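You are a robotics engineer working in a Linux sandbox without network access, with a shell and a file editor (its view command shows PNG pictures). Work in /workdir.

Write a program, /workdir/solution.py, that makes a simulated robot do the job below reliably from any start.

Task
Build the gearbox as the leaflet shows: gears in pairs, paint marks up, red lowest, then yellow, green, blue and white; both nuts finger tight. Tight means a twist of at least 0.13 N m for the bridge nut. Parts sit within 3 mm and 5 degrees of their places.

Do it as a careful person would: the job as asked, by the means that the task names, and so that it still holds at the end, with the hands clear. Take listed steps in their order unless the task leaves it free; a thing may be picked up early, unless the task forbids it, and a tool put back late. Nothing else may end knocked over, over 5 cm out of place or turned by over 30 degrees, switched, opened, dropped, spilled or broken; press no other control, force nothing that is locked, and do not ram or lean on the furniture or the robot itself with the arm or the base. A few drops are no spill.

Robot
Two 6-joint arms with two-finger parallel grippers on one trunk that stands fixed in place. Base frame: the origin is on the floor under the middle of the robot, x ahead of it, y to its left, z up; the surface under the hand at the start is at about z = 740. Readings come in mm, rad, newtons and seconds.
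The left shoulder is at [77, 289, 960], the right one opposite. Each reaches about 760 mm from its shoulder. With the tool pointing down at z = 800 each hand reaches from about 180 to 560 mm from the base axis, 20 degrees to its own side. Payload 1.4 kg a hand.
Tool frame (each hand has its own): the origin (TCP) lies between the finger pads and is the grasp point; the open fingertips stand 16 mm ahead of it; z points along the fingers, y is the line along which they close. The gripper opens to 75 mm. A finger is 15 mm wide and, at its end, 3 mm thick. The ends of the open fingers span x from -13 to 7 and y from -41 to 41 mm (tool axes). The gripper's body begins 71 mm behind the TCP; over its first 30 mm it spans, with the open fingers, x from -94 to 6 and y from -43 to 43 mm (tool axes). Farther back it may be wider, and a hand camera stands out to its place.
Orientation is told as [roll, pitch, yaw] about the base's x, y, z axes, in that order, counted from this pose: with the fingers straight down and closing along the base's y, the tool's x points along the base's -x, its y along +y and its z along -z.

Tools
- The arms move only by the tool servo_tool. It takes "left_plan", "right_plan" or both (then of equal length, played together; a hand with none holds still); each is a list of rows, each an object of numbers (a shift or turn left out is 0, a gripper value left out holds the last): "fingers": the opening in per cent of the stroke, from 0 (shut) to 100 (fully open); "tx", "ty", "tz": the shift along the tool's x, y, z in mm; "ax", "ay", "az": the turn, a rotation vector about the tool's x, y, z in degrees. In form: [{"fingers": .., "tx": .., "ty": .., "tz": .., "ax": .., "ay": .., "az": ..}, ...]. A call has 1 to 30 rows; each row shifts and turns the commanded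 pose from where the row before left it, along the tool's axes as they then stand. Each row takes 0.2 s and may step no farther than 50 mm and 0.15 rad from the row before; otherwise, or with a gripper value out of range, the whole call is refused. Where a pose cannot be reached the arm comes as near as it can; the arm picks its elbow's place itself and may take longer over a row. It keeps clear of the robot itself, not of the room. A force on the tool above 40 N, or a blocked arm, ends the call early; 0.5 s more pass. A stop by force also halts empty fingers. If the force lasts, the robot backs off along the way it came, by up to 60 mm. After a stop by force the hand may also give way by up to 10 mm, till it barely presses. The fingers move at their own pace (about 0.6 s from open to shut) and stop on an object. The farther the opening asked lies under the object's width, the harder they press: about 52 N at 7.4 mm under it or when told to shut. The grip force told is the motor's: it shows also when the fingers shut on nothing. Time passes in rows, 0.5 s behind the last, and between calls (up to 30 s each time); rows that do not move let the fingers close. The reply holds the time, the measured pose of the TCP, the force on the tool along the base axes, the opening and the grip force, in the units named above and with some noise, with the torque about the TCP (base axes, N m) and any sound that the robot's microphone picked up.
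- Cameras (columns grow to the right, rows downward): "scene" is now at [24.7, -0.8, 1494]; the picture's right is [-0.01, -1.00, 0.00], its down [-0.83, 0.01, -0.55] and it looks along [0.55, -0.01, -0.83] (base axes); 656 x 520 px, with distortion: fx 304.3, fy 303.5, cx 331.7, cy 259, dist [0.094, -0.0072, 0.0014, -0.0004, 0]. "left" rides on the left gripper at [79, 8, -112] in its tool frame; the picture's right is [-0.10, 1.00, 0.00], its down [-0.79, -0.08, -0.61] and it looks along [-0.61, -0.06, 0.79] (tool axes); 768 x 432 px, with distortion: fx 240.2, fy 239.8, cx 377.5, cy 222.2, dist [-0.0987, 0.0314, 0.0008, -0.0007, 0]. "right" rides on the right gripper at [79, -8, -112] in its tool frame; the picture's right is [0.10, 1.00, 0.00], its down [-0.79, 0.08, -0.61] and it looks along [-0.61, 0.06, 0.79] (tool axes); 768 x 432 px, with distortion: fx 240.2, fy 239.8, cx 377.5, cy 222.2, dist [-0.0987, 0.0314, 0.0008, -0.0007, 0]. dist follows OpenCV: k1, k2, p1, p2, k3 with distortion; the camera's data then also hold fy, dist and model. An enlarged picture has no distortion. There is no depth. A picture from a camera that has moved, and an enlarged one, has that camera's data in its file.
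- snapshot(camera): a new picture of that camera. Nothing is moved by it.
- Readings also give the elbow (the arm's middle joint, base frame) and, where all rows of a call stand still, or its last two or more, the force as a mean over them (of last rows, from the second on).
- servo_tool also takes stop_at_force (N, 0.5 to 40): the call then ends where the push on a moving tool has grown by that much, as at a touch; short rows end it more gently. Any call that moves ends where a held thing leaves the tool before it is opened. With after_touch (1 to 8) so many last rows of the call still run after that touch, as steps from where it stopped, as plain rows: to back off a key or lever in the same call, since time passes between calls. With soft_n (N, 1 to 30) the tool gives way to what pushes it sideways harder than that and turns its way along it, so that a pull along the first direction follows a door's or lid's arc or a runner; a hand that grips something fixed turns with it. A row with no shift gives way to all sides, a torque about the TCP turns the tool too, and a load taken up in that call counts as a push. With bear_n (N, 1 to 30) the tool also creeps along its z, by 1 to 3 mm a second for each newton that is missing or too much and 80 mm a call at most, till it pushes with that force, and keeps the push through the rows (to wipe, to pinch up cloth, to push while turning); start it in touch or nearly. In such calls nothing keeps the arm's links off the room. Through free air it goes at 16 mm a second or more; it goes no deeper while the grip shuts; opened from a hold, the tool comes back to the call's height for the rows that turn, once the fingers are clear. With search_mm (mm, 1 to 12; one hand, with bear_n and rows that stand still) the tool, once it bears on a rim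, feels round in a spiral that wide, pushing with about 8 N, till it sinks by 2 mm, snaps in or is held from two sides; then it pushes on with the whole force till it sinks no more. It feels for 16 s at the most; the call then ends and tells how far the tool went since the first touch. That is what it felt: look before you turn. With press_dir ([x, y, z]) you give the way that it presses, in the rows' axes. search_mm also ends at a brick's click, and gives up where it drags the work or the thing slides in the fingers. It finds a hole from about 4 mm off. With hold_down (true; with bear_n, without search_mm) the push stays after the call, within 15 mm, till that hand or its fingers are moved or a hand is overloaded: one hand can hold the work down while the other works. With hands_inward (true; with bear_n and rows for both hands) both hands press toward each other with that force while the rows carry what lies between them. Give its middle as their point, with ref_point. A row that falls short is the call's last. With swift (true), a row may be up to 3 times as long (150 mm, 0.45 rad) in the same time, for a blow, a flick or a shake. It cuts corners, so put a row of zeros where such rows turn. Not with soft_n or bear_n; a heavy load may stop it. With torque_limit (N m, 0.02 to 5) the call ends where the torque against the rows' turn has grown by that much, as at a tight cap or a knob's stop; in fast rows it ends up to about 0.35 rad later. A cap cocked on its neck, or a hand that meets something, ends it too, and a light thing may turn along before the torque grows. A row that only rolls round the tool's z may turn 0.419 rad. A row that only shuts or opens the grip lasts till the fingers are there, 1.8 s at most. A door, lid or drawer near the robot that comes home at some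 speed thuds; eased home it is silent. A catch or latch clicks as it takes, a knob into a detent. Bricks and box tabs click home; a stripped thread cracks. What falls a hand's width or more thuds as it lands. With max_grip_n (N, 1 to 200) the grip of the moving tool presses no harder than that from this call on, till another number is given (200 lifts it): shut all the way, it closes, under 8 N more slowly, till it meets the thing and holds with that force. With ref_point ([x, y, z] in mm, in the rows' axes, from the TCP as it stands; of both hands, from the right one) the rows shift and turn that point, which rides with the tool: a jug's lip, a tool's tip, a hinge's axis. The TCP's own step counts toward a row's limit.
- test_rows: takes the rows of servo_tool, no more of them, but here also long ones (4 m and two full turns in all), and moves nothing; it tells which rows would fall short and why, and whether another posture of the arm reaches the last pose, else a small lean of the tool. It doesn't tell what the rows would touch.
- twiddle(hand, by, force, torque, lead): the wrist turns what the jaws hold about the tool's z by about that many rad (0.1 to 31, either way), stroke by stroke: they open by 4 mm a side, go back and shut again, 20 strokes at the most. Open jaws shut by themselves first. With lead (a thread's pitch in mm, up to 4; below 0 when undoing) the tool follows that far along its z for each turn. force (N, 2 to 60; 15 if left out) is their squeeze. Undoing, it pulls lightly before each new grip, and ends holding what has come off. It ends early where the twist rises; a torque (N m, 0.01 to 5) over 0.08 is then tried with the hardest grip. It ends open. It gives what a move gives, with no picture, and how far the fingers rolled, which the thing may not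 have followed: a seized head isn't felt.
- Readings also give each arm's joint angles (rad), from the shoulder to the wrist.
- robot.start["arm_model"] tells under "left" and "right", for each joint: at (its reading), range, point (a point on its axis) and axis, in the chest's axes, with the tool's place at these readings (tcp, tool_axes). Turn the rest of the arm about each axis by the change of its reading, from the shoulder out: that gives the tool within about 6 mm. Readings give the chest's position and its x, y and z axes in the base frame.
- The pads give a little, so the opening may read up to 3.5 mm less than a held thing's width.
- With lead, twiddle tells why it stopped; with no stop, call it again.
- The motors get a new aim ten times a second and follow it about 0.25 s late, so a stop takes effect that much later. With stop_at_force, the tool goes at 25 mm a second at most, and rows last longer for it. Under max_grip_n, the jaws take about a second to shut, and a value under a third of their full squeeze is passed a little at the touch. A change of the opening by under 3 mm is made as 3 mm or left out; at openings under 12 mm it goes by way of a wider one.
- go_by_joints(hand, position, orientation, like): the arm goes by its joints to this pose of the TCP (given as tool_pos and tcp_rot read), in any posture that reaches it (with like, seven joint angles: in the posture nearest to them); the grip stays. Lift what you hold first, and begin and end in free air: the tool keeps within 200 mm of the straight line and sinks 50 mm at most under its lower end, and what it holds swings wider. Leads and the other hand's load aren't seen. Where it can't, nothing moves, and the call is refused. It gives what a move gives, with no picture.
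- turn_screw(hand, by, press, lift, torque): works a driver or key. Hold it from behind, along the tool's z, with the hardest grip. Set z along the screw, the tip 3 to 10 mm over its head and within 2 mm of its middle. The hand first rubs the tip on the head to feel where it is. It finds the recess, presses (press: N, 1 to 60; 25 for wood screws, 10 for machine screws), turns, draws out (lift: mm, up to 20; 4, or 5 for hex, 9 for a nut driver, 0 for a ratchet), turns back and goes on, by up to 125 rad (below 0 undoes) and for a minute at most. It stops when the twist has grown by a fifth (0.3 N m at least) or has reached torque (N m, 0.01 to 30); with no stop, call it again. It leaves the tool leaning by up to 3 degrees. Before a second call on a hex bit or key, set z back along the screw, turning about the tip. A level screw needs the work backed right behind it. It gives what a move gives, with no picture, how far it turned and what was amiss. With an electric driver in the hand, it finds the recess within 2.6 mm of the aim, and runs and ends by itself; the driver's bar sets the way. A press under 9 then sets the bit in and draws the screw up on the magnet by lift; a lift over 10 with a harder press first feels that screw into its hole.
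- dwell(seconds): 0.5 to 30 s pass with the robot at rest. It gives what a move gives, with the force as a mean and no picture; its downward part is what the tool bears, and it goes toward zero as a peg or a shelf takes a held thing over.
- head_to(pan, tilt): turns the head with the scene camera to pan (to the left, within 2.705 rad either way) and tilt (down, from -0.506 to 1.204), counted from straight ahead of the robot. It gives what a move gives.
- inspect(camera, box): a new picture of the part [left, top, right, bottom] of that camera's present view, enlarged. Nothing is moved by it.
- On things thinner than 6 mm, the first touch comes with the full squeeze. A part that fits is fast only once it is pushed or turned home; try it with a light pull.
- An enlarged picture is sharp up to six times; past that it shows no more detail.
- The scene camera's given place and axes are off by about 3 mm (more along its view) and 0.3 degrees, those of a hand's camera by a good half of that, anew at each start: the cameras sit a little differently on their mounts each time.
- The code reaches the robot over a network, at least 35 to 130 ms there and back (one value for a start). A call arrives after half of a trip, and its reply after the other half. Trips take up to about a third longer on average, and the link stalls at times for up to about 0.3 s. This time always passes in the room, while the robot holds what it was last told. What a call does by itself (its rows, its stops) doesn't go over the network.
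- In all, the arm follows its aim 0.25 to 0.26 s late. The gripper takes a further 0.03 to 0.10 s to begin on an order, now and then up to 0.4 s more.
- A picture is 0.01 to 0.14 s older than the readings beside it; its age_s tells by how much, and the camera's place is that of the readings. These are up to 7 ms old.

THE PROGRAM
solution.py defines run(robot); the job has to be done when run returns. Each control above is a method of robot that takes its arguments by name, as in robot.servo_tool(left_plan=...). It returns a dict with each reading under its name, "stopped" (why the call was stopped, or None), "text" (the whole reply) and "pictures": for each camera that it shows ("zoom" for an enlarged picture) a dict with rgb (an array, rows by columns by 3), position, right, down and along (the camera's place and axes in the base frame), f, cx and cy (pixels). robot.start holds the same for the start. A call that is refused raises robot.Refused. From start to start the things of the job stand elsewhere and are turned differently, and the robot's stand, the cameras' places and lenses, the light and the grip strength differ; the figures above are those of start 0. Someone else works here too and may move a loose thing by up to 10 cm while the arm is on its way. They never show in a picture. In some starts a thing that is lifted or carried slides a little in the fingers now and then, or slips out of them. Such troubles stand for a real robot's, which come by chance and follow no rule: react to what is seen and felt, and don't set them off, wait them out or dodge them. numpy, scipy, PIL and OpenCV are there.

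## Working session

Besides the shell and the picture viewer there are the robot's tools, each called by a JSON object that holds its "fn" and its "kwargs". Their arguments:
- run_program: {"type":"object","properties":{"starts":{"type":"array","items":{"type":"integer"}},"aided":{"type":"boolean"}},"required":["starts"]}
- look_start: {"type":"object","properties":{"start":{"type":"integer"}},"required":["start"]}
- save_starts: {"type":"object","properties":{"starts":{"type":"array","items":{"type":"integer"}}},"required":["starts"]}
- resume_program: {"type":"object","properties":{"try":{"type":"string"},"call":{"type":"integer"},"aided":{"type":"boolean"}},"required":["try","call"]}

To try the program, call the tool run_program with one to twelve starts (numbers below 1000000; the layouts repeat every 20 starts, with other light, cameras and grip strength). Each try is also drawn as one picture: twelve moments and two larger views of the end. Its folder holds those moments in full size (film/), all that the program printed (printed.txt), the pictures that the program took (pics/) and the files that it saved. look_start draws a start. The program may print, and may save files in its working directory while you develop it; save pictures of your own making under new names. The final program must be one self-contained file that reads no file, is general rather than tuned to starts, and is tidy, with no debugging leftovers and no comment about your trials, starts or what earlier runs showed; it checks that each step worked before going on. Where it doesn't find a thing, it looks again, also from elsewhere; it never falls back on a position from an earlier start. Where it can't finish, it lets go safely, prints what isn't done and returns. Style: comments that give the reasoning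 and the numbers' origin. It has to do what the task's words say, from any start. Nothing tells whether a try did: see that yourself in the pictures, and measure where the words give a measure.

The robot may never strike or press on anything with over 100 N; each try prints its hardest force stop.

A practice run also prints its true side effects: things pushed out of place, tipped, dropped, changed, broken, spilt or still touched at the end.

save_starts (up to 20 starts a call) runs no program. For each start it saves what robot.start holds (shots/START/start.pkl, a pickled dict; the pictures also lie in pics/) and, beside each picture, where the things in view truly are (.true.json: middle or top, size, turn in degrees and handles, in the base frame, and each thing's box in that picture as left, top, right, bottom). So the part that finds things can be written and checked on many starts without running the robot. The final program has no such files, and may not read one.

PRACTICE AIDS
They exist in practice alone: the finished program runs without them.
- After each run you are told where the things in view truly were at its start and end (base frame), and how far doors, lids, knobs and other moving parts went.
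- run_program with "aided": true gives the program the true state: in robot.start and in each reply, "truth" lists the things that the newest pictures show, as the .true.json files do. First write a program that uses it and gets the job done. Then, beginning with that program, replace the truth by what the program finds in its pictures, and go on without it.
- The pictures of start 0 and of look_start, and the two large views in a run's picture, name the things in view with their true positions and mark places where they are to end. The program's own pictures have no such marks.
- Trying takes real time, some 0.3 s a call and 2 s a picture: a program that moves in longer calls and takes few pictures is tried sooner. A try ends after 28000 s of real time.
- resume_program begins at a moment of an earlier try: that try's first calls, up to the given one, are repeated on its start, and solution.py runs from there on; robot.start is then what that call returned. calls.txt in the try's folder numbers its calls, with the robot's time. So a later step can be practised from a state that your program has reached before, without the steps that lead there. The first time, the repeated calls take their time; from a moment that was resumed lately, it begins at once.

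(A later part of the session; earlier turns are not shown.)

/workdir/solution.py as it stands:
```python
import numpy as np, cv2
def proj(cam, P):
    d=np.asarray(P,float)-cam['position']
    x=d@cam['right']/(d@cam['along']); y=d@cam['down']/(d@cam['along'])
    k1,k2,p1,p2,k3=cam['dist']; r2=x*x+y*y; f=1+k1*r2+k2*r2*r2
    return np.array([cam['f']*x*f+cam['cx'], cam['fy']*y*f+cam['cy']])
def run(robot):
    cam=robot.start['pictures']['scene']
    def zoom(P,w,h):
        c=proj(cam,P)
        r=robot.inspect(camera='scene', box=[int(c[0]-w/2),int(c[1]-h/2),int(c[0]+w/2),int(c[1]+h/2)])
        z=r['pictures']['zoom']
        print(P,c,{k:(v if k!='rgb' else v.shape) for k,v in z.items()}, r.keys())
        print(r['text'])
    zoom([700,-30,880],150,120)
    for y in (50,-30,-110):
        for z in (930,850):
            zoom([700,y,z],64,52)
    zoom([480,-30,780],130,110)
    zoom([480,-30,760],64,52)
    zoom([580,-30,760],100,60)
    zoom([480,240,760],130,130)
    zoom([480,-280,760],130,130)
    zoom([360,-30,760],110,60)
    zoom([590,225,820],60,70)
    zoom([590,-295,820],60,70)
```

{"fn": "run_program", "kwargs": {"starts": [18], "aided": true}}

```text
start 18: the program ran to its end; ended at 1 s after 15 calls; force stops 0; side effects: none; picture: runs/003_start18/film.png
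truly, at the start (base frame, mm): thin gear shaft middle [590.0, 225.0, 829.0], turned -90.0 degrees; small thrust collar middle [360.0, 65.0, 756.0], turned -90.0 degrees; red marked bright gear middle [495.0, 240.0, 761.0], turned -90.0 degrees; yellow marked bright gear middle [375.0, 150.0, 761.0], turned -90.0 degrees; green marked bright gear middle [585.0, 150.0, 761.0], turned -90.0 degrees; blue marked bright gear middle [485.0, 160.0, 761.0], turned -90.0 degrees; white marked bright gear middle [390.0, 250.0, 761.0], turned -90.0 degrees; small shaft sleeve middle [355.0, 0.0, 758.0], turned -90.0 degrees; thick gear shaft middle [590.0, -295.0, 829.0], turned -90.0 degrees; large thrust collar middle [360.0, -125.0, 756.0], turned -90.0 degrees; red marked dark gear middle [375.0, -225.0, 761.0], turned -90.0 degrees; yellow marked dark gear middle [510.0, -355.0, 761.0], turned -90.0 degrees; green marked dark gear middle [490.0, -235.0, 761.0], turned -90.0 degrees; blue marked dark gear middle [395.0, -345.0, 761.0], turned -90.0 degrees; white marked dark gear middle [587.0, -210.0, 761.0], turned -90.0 degrees; large shaft sleeve middle [355.0, -60.0, 758.0], turned -90.0 degrees
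truly, at the end (base frame, mm): thin gear shaft middle [590.0, 225.0, 829.0], turned -90.0 degrees; small thrust collar middle [360.0, 65.0, 756.0], turned -90.0 degrees; red marked bright gear middle [495.0, 240.0, 761.0], turned -90.0 degrees; yellow marked bright gear middle [375.0, 150.0, 761.0], turned -90.0 degrees; green marked bright gear middle [585.0, 150.0, 761.0], turned -90.0 degrees; blue marked bright gear middle [485.0, 160.0, 761.0], turned -90.0 degrees; white marked bright gear middle [390.0, 250.0, 761.0], turned -90.0 degrees; small shaft sleeve middle [355.0, 0.0, 758.0], turned -90.0 degrees; thick gear shaft middle [590.0, -295.0, 829.0], turned -90.0 degrees; large thrust collar middle [360.0, -125.0, 756.0], turned -90.0 degrees; red marked dark gear middle [375.0, -225.0, 761.0], turned -90.0 degrees; yellow marked dark gear middle [510.0, -355.0, 761.0], turned -90.0 degrees; green marked dark gear middle [490.0, -235.0, 761.0], turned -90.0 degrees; blue marked dark gear middle [395.0, -345.0, 761.0], turned -90.0 degrees; white marked dark gear middle [587.0, -210.0, 761.0], turned -90.0 degrees; large shaft sleeve middle [355.0, -60.0, 758.0], turned -90.0 degrees
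ay([ 0.6228, -0.0872, -0.7775]), 'f': 1832.9, 'cx': 443.4, 'cy': 188.1, 'age_s': 0.041, 'rgb': (521, 656, 3)} dict_keys(['stopped', 'text', '6.59 times; it has an f, cx and cy of its own', 'truth', 'pictures'])
6.59 times; it has an f, cx and cy of its own
[480, 240, 760] [226.53566825 308.22921929] {'position': array([  29.3,  -10.6, 1500.7]), 'right': array([-0.1387, -0.9903,  0.    ]), 'down': array([-0.77  ,  0.1078, -0.6289]), 'along': array([ 0.6228, -0.0872, -0.7775]), 'f': 1130.0, 'cx': 744.8, 'cy': 64.9, 'age_s': 0.021, 'rgb': (521, 656, 3)} dict_keys(['stopped', 'text', '4.06 times; it has an f, cx and cy of its own', 'truth', 'pictures'])
4.06 times; it has an f, cx and cy of its own
[480, -280, 760] [396.60655521 287.44372749] {'position': array([  29.3,  -10.6, 1500.7]), 'right': array([-0.1387, -0.9903,  0.    ]), 'down': array([-0.77  ,  0.1078, -0.6289]), 'along': array([ 0.6228, -0.0872, -0.7775]), 'f': 1120.7, 'cx': 73.9, 'cy': 149.4, 'age_s': 0.024, 'rgb': (521, 656, 3)} dict_keys(['stopped', 'text', '4.03 times; it has an f, cx and cy of its own', 'truth', 'pictures'])
4.03 times; it has an f, cx and cy of its own
[360, -30, 760] [322.15138712 333.51088227] {'position': array([  29.3,  -10.6, 1500.7]), 'right': array([-0.1387, -0.9903,  0.    ]), 'down': array([-0.77  ,  0.1078, -0.6289]), 'along': array([ 0.6228, -0.0872, -0.7775]), 'f': 1670.0, 'cx': 385.3, 'cy': -179.7, 'age_s': 0.027, 'rgb': (521, 656, 3)} dict_keys(['stopped', 'text', '6.01 times; it has an f, cx and cy of its own', 'truth', 'pictures'])
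6.01 times; it has an f, cx and cy of its own
[590, 225, 820] [229.57801508 266.15100651] {'position': array([  29.3,  -10.6, 1500.7]), 'right': array([-0.1387, -0.9903,  0.    ]), 'down': array([-0.77  ,  0.1078, -0.6289]), 'along': array([ 0.6228, -0.0872, -0.7775]), 'f': 2080.2, 'cx': 1083.7, 'cy': 208.8, 'age_s': 0.031, 'rgb': (521, 656, 3)} dict_keys(['stopped', 'text', '7.48 times; it has an f, cx and cy of its own', 'truth', 'pictures'])
7.48 times; it has an f, cx and cy of its own
[590, -295, 820] [394.74083524 248.41671399] {'position': array([  29.3,  -10.6, 1500.7]), 'right': array([-0.1387, -0.9903,  0.    ]), 'down': array([-0.77  ,  0.1078, -0.6289]), 'along': array([ 0.6228, -0.0872, -0.7775]), 'f': 2069.0, 'cx': -131.8, 'cy': 341.9, 'age_s': 0.034, 'rgb': (521, 656, 3)} dict_keys(['stopped', 'text', '7.44 times; it has an f, cx and cy of its own', 'truth', 'pictures'])
7.44 times; it has an f, cx and cy of its own
```

```bash
cd /workdir; ls -R runs/003_start18 | head -80; head -c 1500 runs/003_start18/printed.txt; cat runs/003_start18/calls.txt
```

```text
runs/003_start18:
calls.txt
film
film.png
pics
printed.txt
solution.py

runs/003_start18/film:
00_0s.png
01_0s.png
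02_0s.png
03_0s.png
04_0s.png
05_0s.png
06_1s.png
07_1s.png
08_1s.png
09_1s.png
10_1s.png
11_1s.png

runs/003_start18/pics:
000_left.json
000_left.png
000_right.json
000_right.png
000_scene.json
000_scene.png
001_zoom.json
001_zoom.png
002_zoom.json
002_zoom.png
003_zoom.json
003_zoom.png
004_zoom.json
004_zoom.png
005_zoom.json
005_zoom.png
006_zoom.json
006_zoom.png
007_zoom.json
007_zoom.png
008_zoom.json
008_zoom.png
009_zoom.json
009_zoom.png
010_zoom.json
010_zoom.png
011_zoom.json
011_zoom.png
012_zoom.json
012_zoom.png
013_zoom.json
013_zoom.png
014_zoom.json
014_zoom.png
015_zoom.json
015_zoom.png
[700, -30, 880] [308.84308546 219.51638151] {'position': array([  29.3,  -10.5, 1500.7]), 'right': array([-0.1387, -0.9903,  0.    ]), 'down': array([-0.77  ,  0.1078, -0.6289]), 'along': array([ 0.6228, -0.0872, -0.7775]), 'f': 1214.8, 'cx': 429.1, 'cy': 433.4, 'age_s': 0.044, 'rgb': (521, 656, 3)} dict_keys(['stopped', 'text', '4.37 times; it has an f, cx and cy of its own', 'truth', 'pictures'])
4.37 times; it has an f, cx and cy of its own
[700, 50, 930] [281.65144515 209.83125545] {'position': array([  29.3,  -10.6, 1500.7]), 'right': array([-0.1387, -0.9903,  0.    ]), 'down': array([-0.77  ,  0.1078, -0.6289]), 'along': array([ 0.6228, -0.0872, -0.7775]), 'f': 2791.9, 'cx': 832.8, 'cy': 760.7, 'age_s': 0.024, 'rgb': (521, 656, 3)} dict_keys(['stopped', 'text', '10.04 times; it has an f, cx and cy of its own', 'truth', 'pictures'])
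10.04 times; it has an f, cx and cy of its own
[700, 50, 850] [285.14189651 228.50913118] {'position': array([  29.3,  -10.6, 1500.7]), 'right': array([-0.1387, -0.9903,  0.    ]), 'down': array([-0.77  ,  0.1078, -0.6289]), 'along': array([ 0.6228, -0.0872, -0.7775]), 'f': 2787.8, 'cx': 793.0, 'cy': 571.0, 'age_s': 0.028, 'rgb': (521, 656, 3)} dict_keys(['stopped', 'text', '10.02 times; it has an f, cx and cy of its own', 'truth', 'pictures'])
10.02 times; it has an f, cx and cy of its own
[700, -30, 930] [307.7810436  207.54001069] {'position': array([  29.3,  -10.6, 1500.7]), 'right': array([-0.1387, -0.9903,  0.    ]), 'down': array([-0.71 0.1 s inspect
2 0.2 s inspect
3 0.2 s inspect
4 0.3 s inspect
5 0.4 s inspect
6 0.4 s inspect
7 0.5 s inspect
8 0.6 s inspect
9 0.7 s inspect
10 0.7 s inspect
11 0.8 s inspect
12 0.9 s inspect
13 0.9 s inspect
14 1.0 s inspect
15 1.1 s inspect
```

View /workdir/runs/003_start18/film.png

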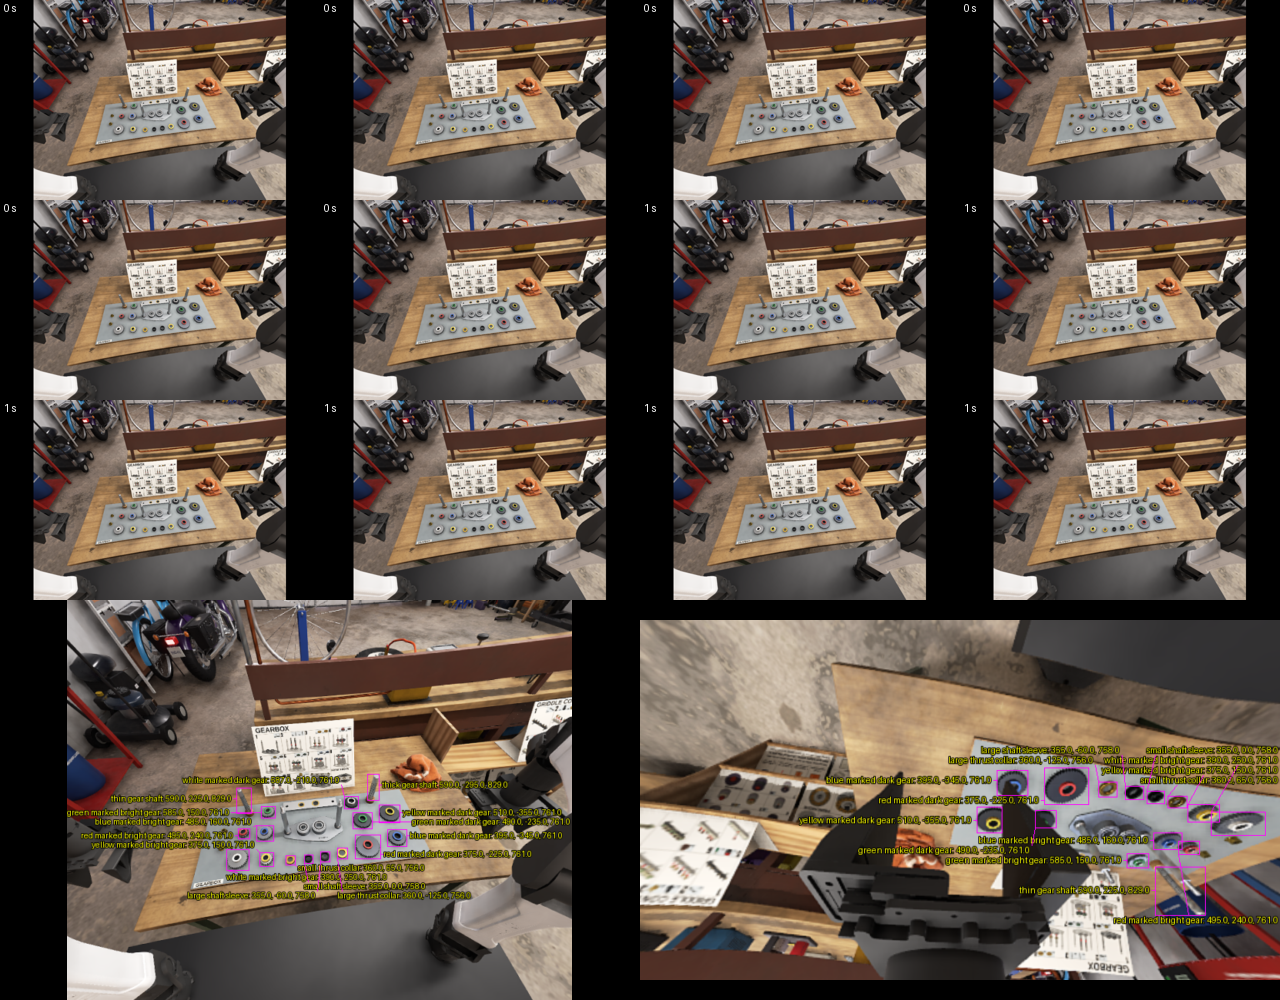

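View /workdir/runs/003_start18/pics/001_zoom.png

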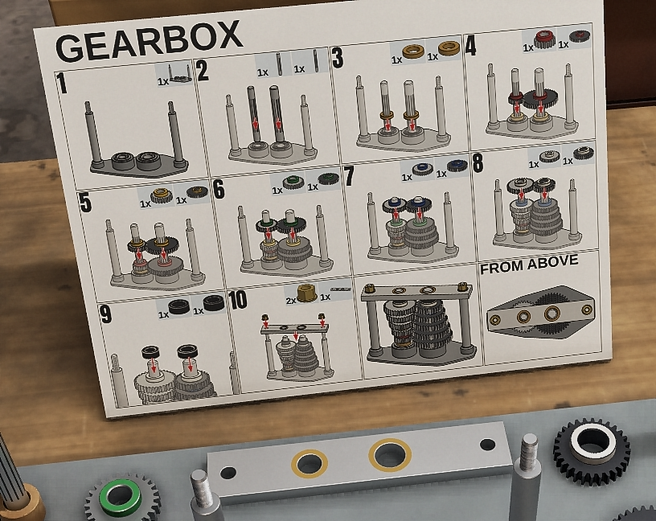

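```bash
cd /workdir; cat > mont.py <<'EOF'
import sys
from PIL import Image
def mont(files,out,cols,scale=1.0):
    ims=[Image.open(f).convert('RGB') for f in files]
    ims=[i.resize((int(i.width*scale),int(i.height*scale)),Image.LANCZOS) for i in ims]
    w=max(i.width for i in ims);h=max(i.height for i in ims)
    rows=(len(ims)+cols-1)//cols
    W=Image.new('RGB',(w*cols,h*rows))
    for k,i in enumerate(ims): W.paste(i,((k%cols)*w,(k//cols)*h))
    W.save(out)
if __name__=='__main__':
    mont(sys.argv[4:],sys.argv[1],int(sys.argv[2]),float(sys.argv[3]))
EOF
cd runs/003_start18/pics; python3 ../../../mont.py /workdir/pics/leaf.png 3 1 002_zoom.png 004_zoom.png 006_zoom.png 003_zoom.png 005_zoom.png 007_zoom.png; python3 ../../../mont.py /workdir/pics/parts.png 3 1 008_zoom.png 009_zoom.png 010_zoom.png 011_zoom.png 012_zoom.png 013_zoom.png 014_zoom.png 015_zoom.png
```

```text
(no output)
```

View /workdir/pics/leaf.png

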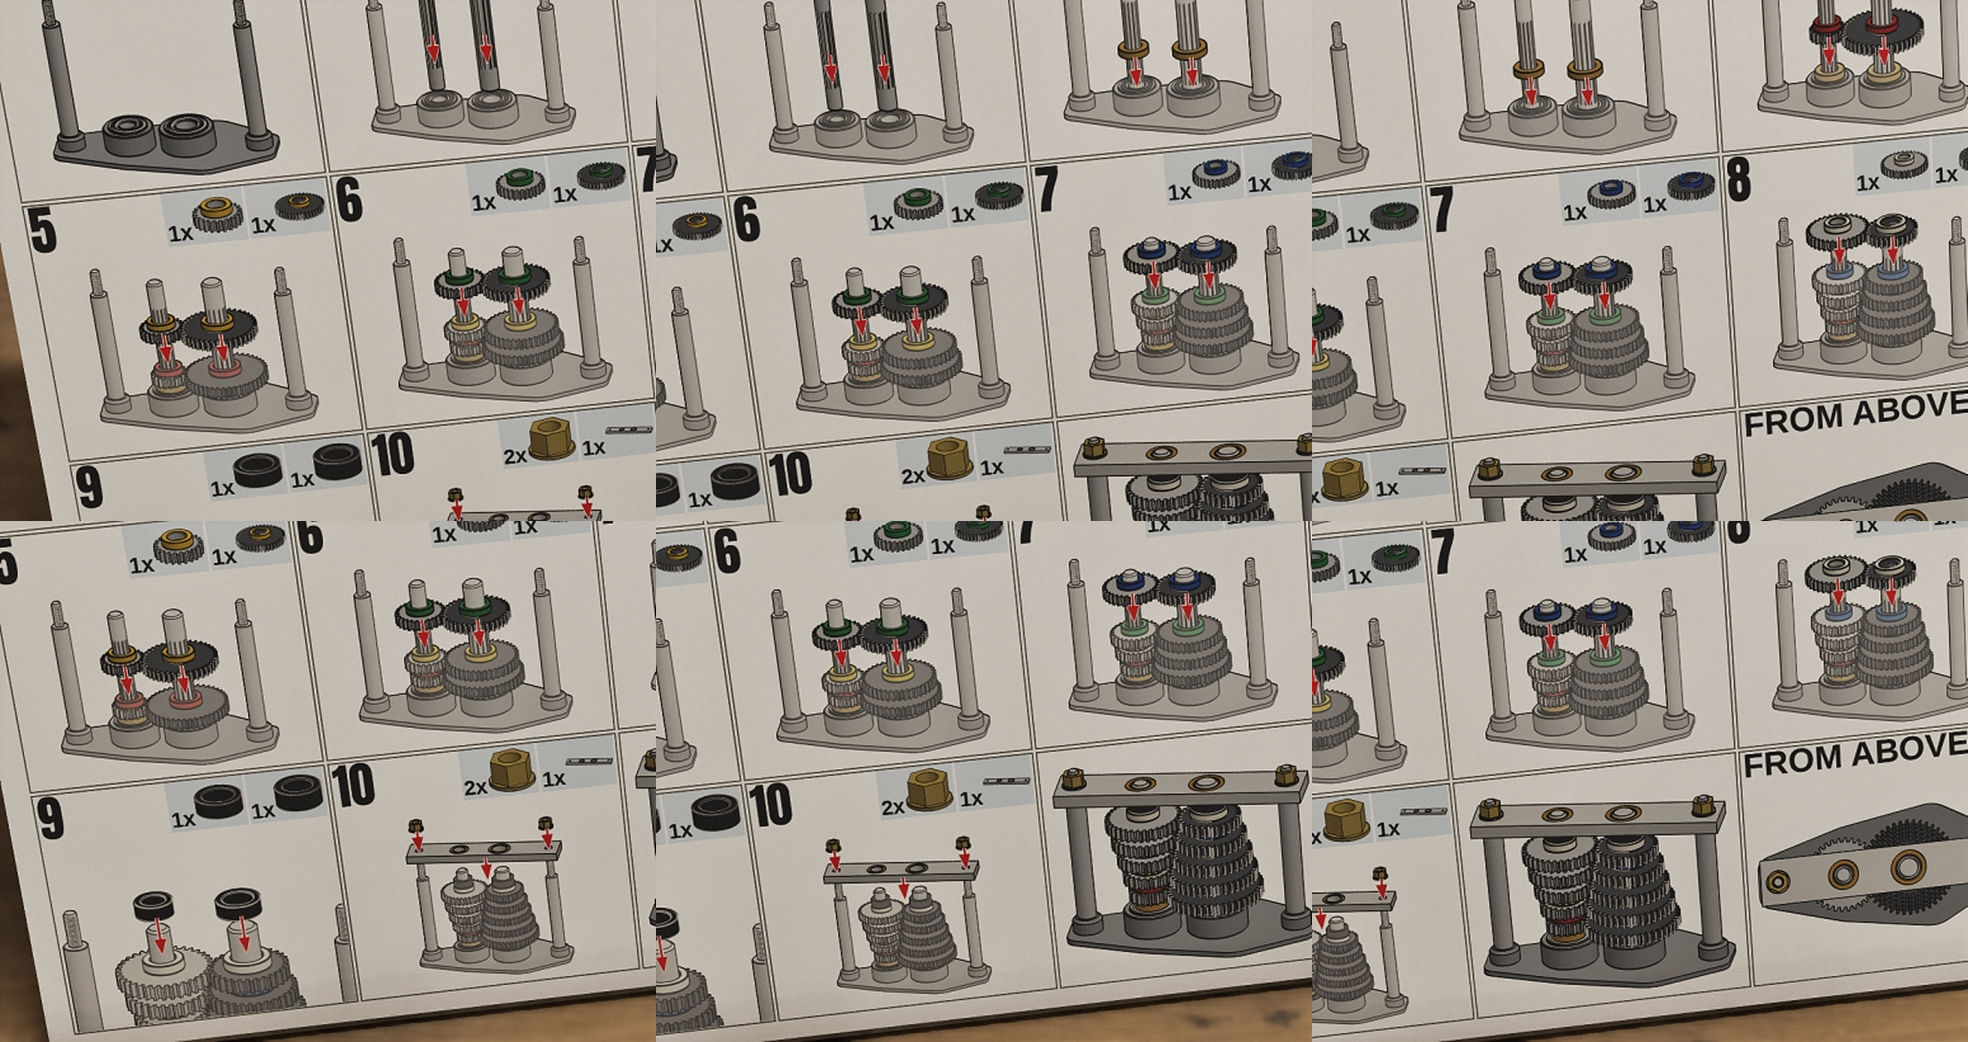

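View /workdir/pics/parts.png

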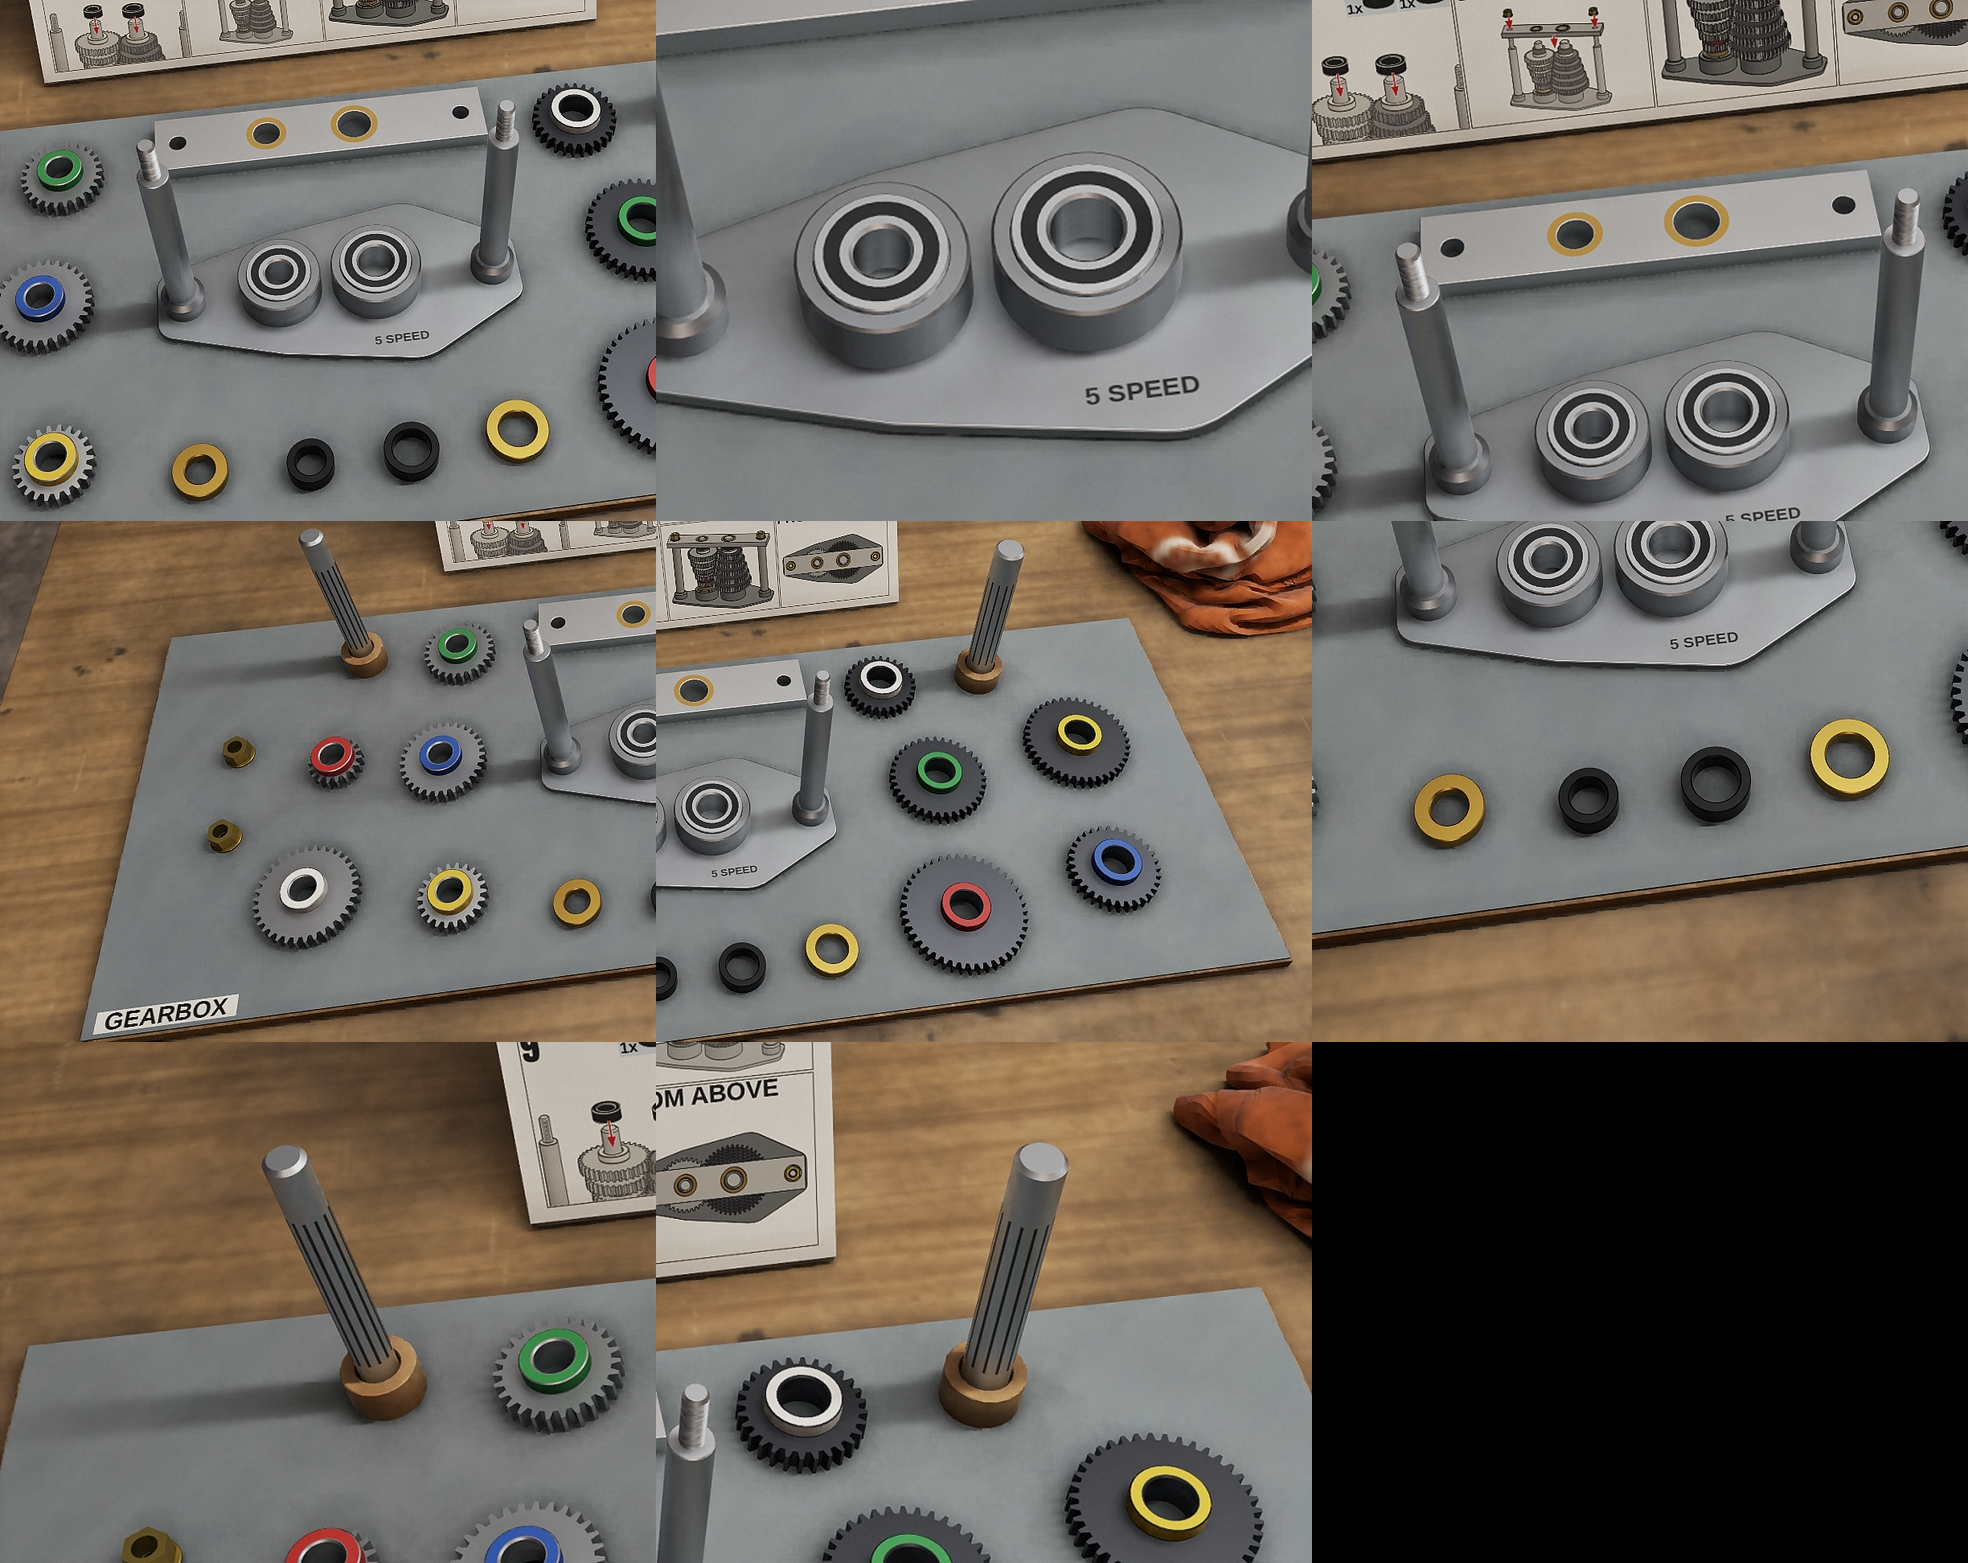

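```bash
cd /workdir; cat > base.py <<'EOF'
import numpy as np, cv2, time, pickle
from scipy.spatial.transform import Rotation as Rot
R0=np.diag([-1.,1.,-1.])
def rot_of(rpy): return Rot.from_euler('xyz',rpy).as_matrix()@R0
def rpy_of(R): return Rot.from_matrix(R@R0).as_euler('xyz')
def rows_between(p0,R0_,p1,R1,step=30.,astep=0.12,n=None):
    rv=Rot.from_matrix(R0_.T@R1).as_rotvec()
    if n is None: n=max(1,int(np.ceil(max(np.linalg.norm(p1-p0)/step,np.linalg.norm(rv)/astep))))
    rows=[];R=R0_
    dR=Rot.from_rotvec(rv/n).as_matrix()
    for i in range(n):
        t=R.T@((p1-p0)/n); a=np.degrees(rv/n)
        rows.append(dict(tx=float(t[0]),ty=float(t[1]),tz=float(t[2]),ax=float(a[0]),ay=float(a[1]),az=float(a[2])))
        R=R@dR
    return rows
EOF
cat base.py > solution.py; cat >> solution.py <<'EOF'
def run(robot):
    log=[]
    def show(tag,r,h='left'):
        print(tag, 'wall %.1f'%(time.time()-t0), r['clock'], r[h+'_tool_pos'], r[h+'_tcp_rot'], r[h+'_ft_force'], r[h+'_torque'], r['stopped'], list(r.get('pictures',{}).keys()))
    t0=time.time()
    r=robot.start; show('start',r)
    r=robot.servo_tool(left_plan=[{}]); show('still',r); print(r['text'])
    r=robot.servo_tool(left_plan=[{}]*3); show('still',r); print(r['text'])
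    r=robot.servo_tool(left_plan=[{}]*3); show('still',r)
    p=np.array(robot.start['left_tool_pos']);R=rot_of(robot.start['left_tcp_rot'])
    p1=np.array([400,200,900.])
    r=robot.servo_tool(left_plan=rows_between(p,R,p1,R0)); show('to 400,200,900',r)
    for i in range(2):
        r=robot.servo_tool(left_plan=[{}]*3); show('still',r)
    r=robot.dwell(seconds=1); show('dwell',r); print(r['text'])
    for i in range(8):
        r=robot.servo_tool(left_plan=[{'tx':-1.}]); show('+x 1',r)
    for i in range(8):
        r=robot.servo_tool(left_plan=[{'tx':1.}]); show('-x 1',r)
    for i in range(5):
        r=robot.servo_tool(left_plan=[{'ty':2.}]); show('+y 2',r)
    for i in range(5):
        r=robot.servo_tool(left_plan=[{'ty':-2.}]); show('-y 2',r)
    for i in range(5):
        r=robot.servo_tool(left_plan=[{'tz':2.}]); show('-z 2',r)
    for i in range(5):
        r=robot.servo_tool(left_plan=[{'tz':-2.}]); show('+z 2',r)
    r=robot.snapshot(camera='left'); print(r['text'], r.keys(), time.time()-t0)
    r=robot.snapshot(camera='scene'); print(r['text'], time.time()-t0)
    r=robot.test_rows(left_plan=[{'tx':-300.}]); print(r['text'], r.keys(), time.time()-t0)
    r=robot.servo_tool(left_plan=[{'fingers':0}]); show('shut',r); print(r['text'])
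    r=robot.snapshot(camera='left')
EOF
```

```text
(no output)
```

{"fn": "run_program", "kwargs": {"starts": [18]}}

```text
start 18: the program ran to its end; ended at 39 s after 48 calls; force stops 0; side effects: none; picture: runs/004_start18/film.png
truly, at the start (base frame, mm): thin gear shaft middle [590.0, 225.0, 829.0], turned -90.0 degrees; small thrust collar middle [360.0, 65.0, 756.0], turned -90.0 degrees; red marked bright gear middle [495.0, 240.0, 761.0], turned -90.0 degrees; yellow marked bright gear middle [375.0, 150.0, 761.0], turned -90.0 degrees; green marked bright gear middle [585.0, 150.0, 761.0], turned -90.0 degrees; blue marked bright gear middle [485.0, 160.0, 761.0], turned -90.0 degrees; white marked bright gear middle [390.0, 250.0, 761.0], turned -90.0 degrees; small shaft sleeve middle [355.0, 0.0, 758.0], turned -90.0 degrees; thick gear shaft middle [590.0, -295.0, 829.0], turned -90.0 degrees; large thrust collar middle [360.0, -125.0, 756.0], turned -90.0 degrees; red marked dark gear middle [375.0, -225.0, 761.0], turned -90.0 degrees; yellow marked dark gear middle [510.0, -355.0, 761.0], turned -90.0 degrees; green marked dark gear middle [490.0, -235.0, 761.0], turned -90.0 degrees; blue marked dark gear middle [395.0, -345.0, 761.0], turned -90.0 degrees; white marked dark gear middle [587.0, -210.0, 761.0], turned -90.0 degrees; large shaft sleeve middle [355.0, -60.0, 758.0], turned -90.0 degrees
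truly, at the end (base frame, mm): thin gear shaft middle [590.0, 225.0, 829.0], turned -90.0 degrees; small thrust collar middle [360.0, 65.0, 756.0], turned -90.0 degrees; red marked bright gear middle [495.0, 240.0, 761.0], turned -90.0 degrees; yellow marked bright gear middle [375.0, 150.0, 761.0], turned -90.0 degrees; green marked bright gear middle [585.0, 150.0, 761.0], turned -90.0 degrees; blue marked bright gear middle [485.0, 160.0, 761.0], turned -90.0 degrees; white marked bright gear middle [390.0, 250.0, 761.0], turned -90.0 degrees; small shaft sleeve middle [355.0, 0.0, 758.0], turned -90.0 degrees; thick gear shaft middle [590.0, -295.0, 829.0], turned -90.0 degrees; large thrust collar middle [360.0, -125.0, 756.0], turned -90.0 degrees; red marked dark gear middle [375.0, -225.0, 761.0], turned -90.0 degrees; yellow marked dark gear middle [510.0, -355.0, 761.0], turned -90.0 degrees; green marked dark gear middle [490.0, -235.0, 761.0], turned -90.0 degrees; blue marked dark gear middle [395.0, -345.0, 761.0], turned -90.0 degrees; white marked dark gear middle [587.0, -210.0, 761.0], turned -90.0 degrees; large shaft sleeve middle [355.0, -60.0, 758.0], turned -90.0 degrees
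, 201.7, 896.8] [-0.002, 0.012, 0.0] [-0.1, 1.2, -1.4] [-0.06, 0.02, -0.01] None []
-z 2 wall 9.4 30.4 [399.5, 201.8, 896.8] [-0.002, 0.009, 0.0] [2.7, -0.6, 0.7] [-0.03, 0.0, 0.02] None []
-z 2 wall 9.6 31.2 [401.0, 201.2, 896.2] [-0.004, 0.004, 0.0] [2.0, -0.4, 1.4] [-0.01, 0.06, -0.03] None []
-z 2 wall 9.8 32.0 [400.8, 200.9, 894.5] [-0.004, 0.002, 0.0] [3.3, 0.1, 2.6] [-0.04, 0.06, -0.06] None []
-z 2 wall 10.0 32.7 [401.5, 201.0, 893.8] [-0.005, 0.0, 0.0] [1.3, 0.2, 1.2] [0.01, 0.04, -0.06] None []
-z 2 wall 10.5 33.5 [401.5, 200.9, 892.3] [-0.005, -0.002, 0.0] [1.4, 1.1, 1.2] [-0.03, 0.04, -0.04] None []
+z 2 wall 10.7 34.3 [401.3, 201.0, 892.4] [-0.005, -0.002, 0.0] [1.5, -0.3, -0.2] [-0.03, 0.02, -0.04] None []
+z 2 wall 10.9 35.0 [401.0, 201.0, 892.6] [-0.005, 0.0, 0.0] [-0.8, 0.5, -0.2] [-0.03, -0.04, -0.04] None []
+z 2 wall 11.1 35.8 [399.5, 201.5, 893.0] [-0.004, 0.004, 0.0] [-0.6, 1.4, -1.4] [-0.01, -0.02, -0.03] None []
+z 2 wall 11.3 36.6 [398.8, 201.5, 893.2] [-0.002, 0.009, 0.0] [-0.9, 1.1, -1.9] [-0.03, -0.04, 0.01] None []
+z 2 wall 11.5 37.4 [397.3, 202.2, 894.6] [0.0, 0.016, 0.0] [-1.4, 1.8, -3.3] [-0.07, -0.03, -0.04] None []
taken dict_keys(['stopped', 'text', 'taken', 'pictures']) 12.212509155273438
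taken 12.862114429473877
left hand would fall short: row 1 (row 1: joint 4 at its end (1 is at the shoulder); short by 197.0 mm and 0.0 rad; no clear posture reaches the last pose from here) dict_keys(['stopped', 'text', 'left hand would fall short', 'pictures']) 12.95125937461853
shut wall 13.3 38.7 [397.7, 202.1, 895.7] [0.002, 0.016, 0.0] [-4.7, 1.4, -1.7] [-0.01, -0.09, 0.0] None []
clock: 38.7
left_tool_pos: [397.7, 202.1, 895.7]
left_tcp_rot: [0.002, 0.016, 0.0]
left_ft_force: [-4.7, 1.4, -1.7]
left_mean force: [-1.78, 1.0, -2.06]
left_torque: [-0.01, -0.09, 0.0]
left_finger_gap: 0.0
left_gripper_force: 41.6
left_joint angles: [0.25, 0.52, 0.0, 1.506, 1.131, 1.569, 0.25]
left_elbow: [205.8, 262.8, 1188.9]
right_tool_pos: [253.8, -477.5, 1021.1]
right_tcp_rot: [-0.014, -0.002, -0.003]
right_ft_force: [0.2, -0.1, 0.3]
right_mean force: [-0.25, -0.42, -0.12]
right_torque: [0.01, 0.02, 0.02]
right_finger_gap: 75.0
right_gripper_force: 0.1
right_joint angles: [-0.635, 0.094, 0.0, 1.562, 1.475, 1.581, -0.634]
right_elbow: [96.1, -327.1, 1223.0]
left joints allow a turn about the tool's z of: [2.443, -1.745]
chest position: [-0.1, -0.0, 960.0]
chest axes: [[1.0, 0.0, 0.0], [0.0, 1.0, 0.0], [0.0, 0.0, 1.0]]
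head pan, tilt: [-0.14, 0.89]
```

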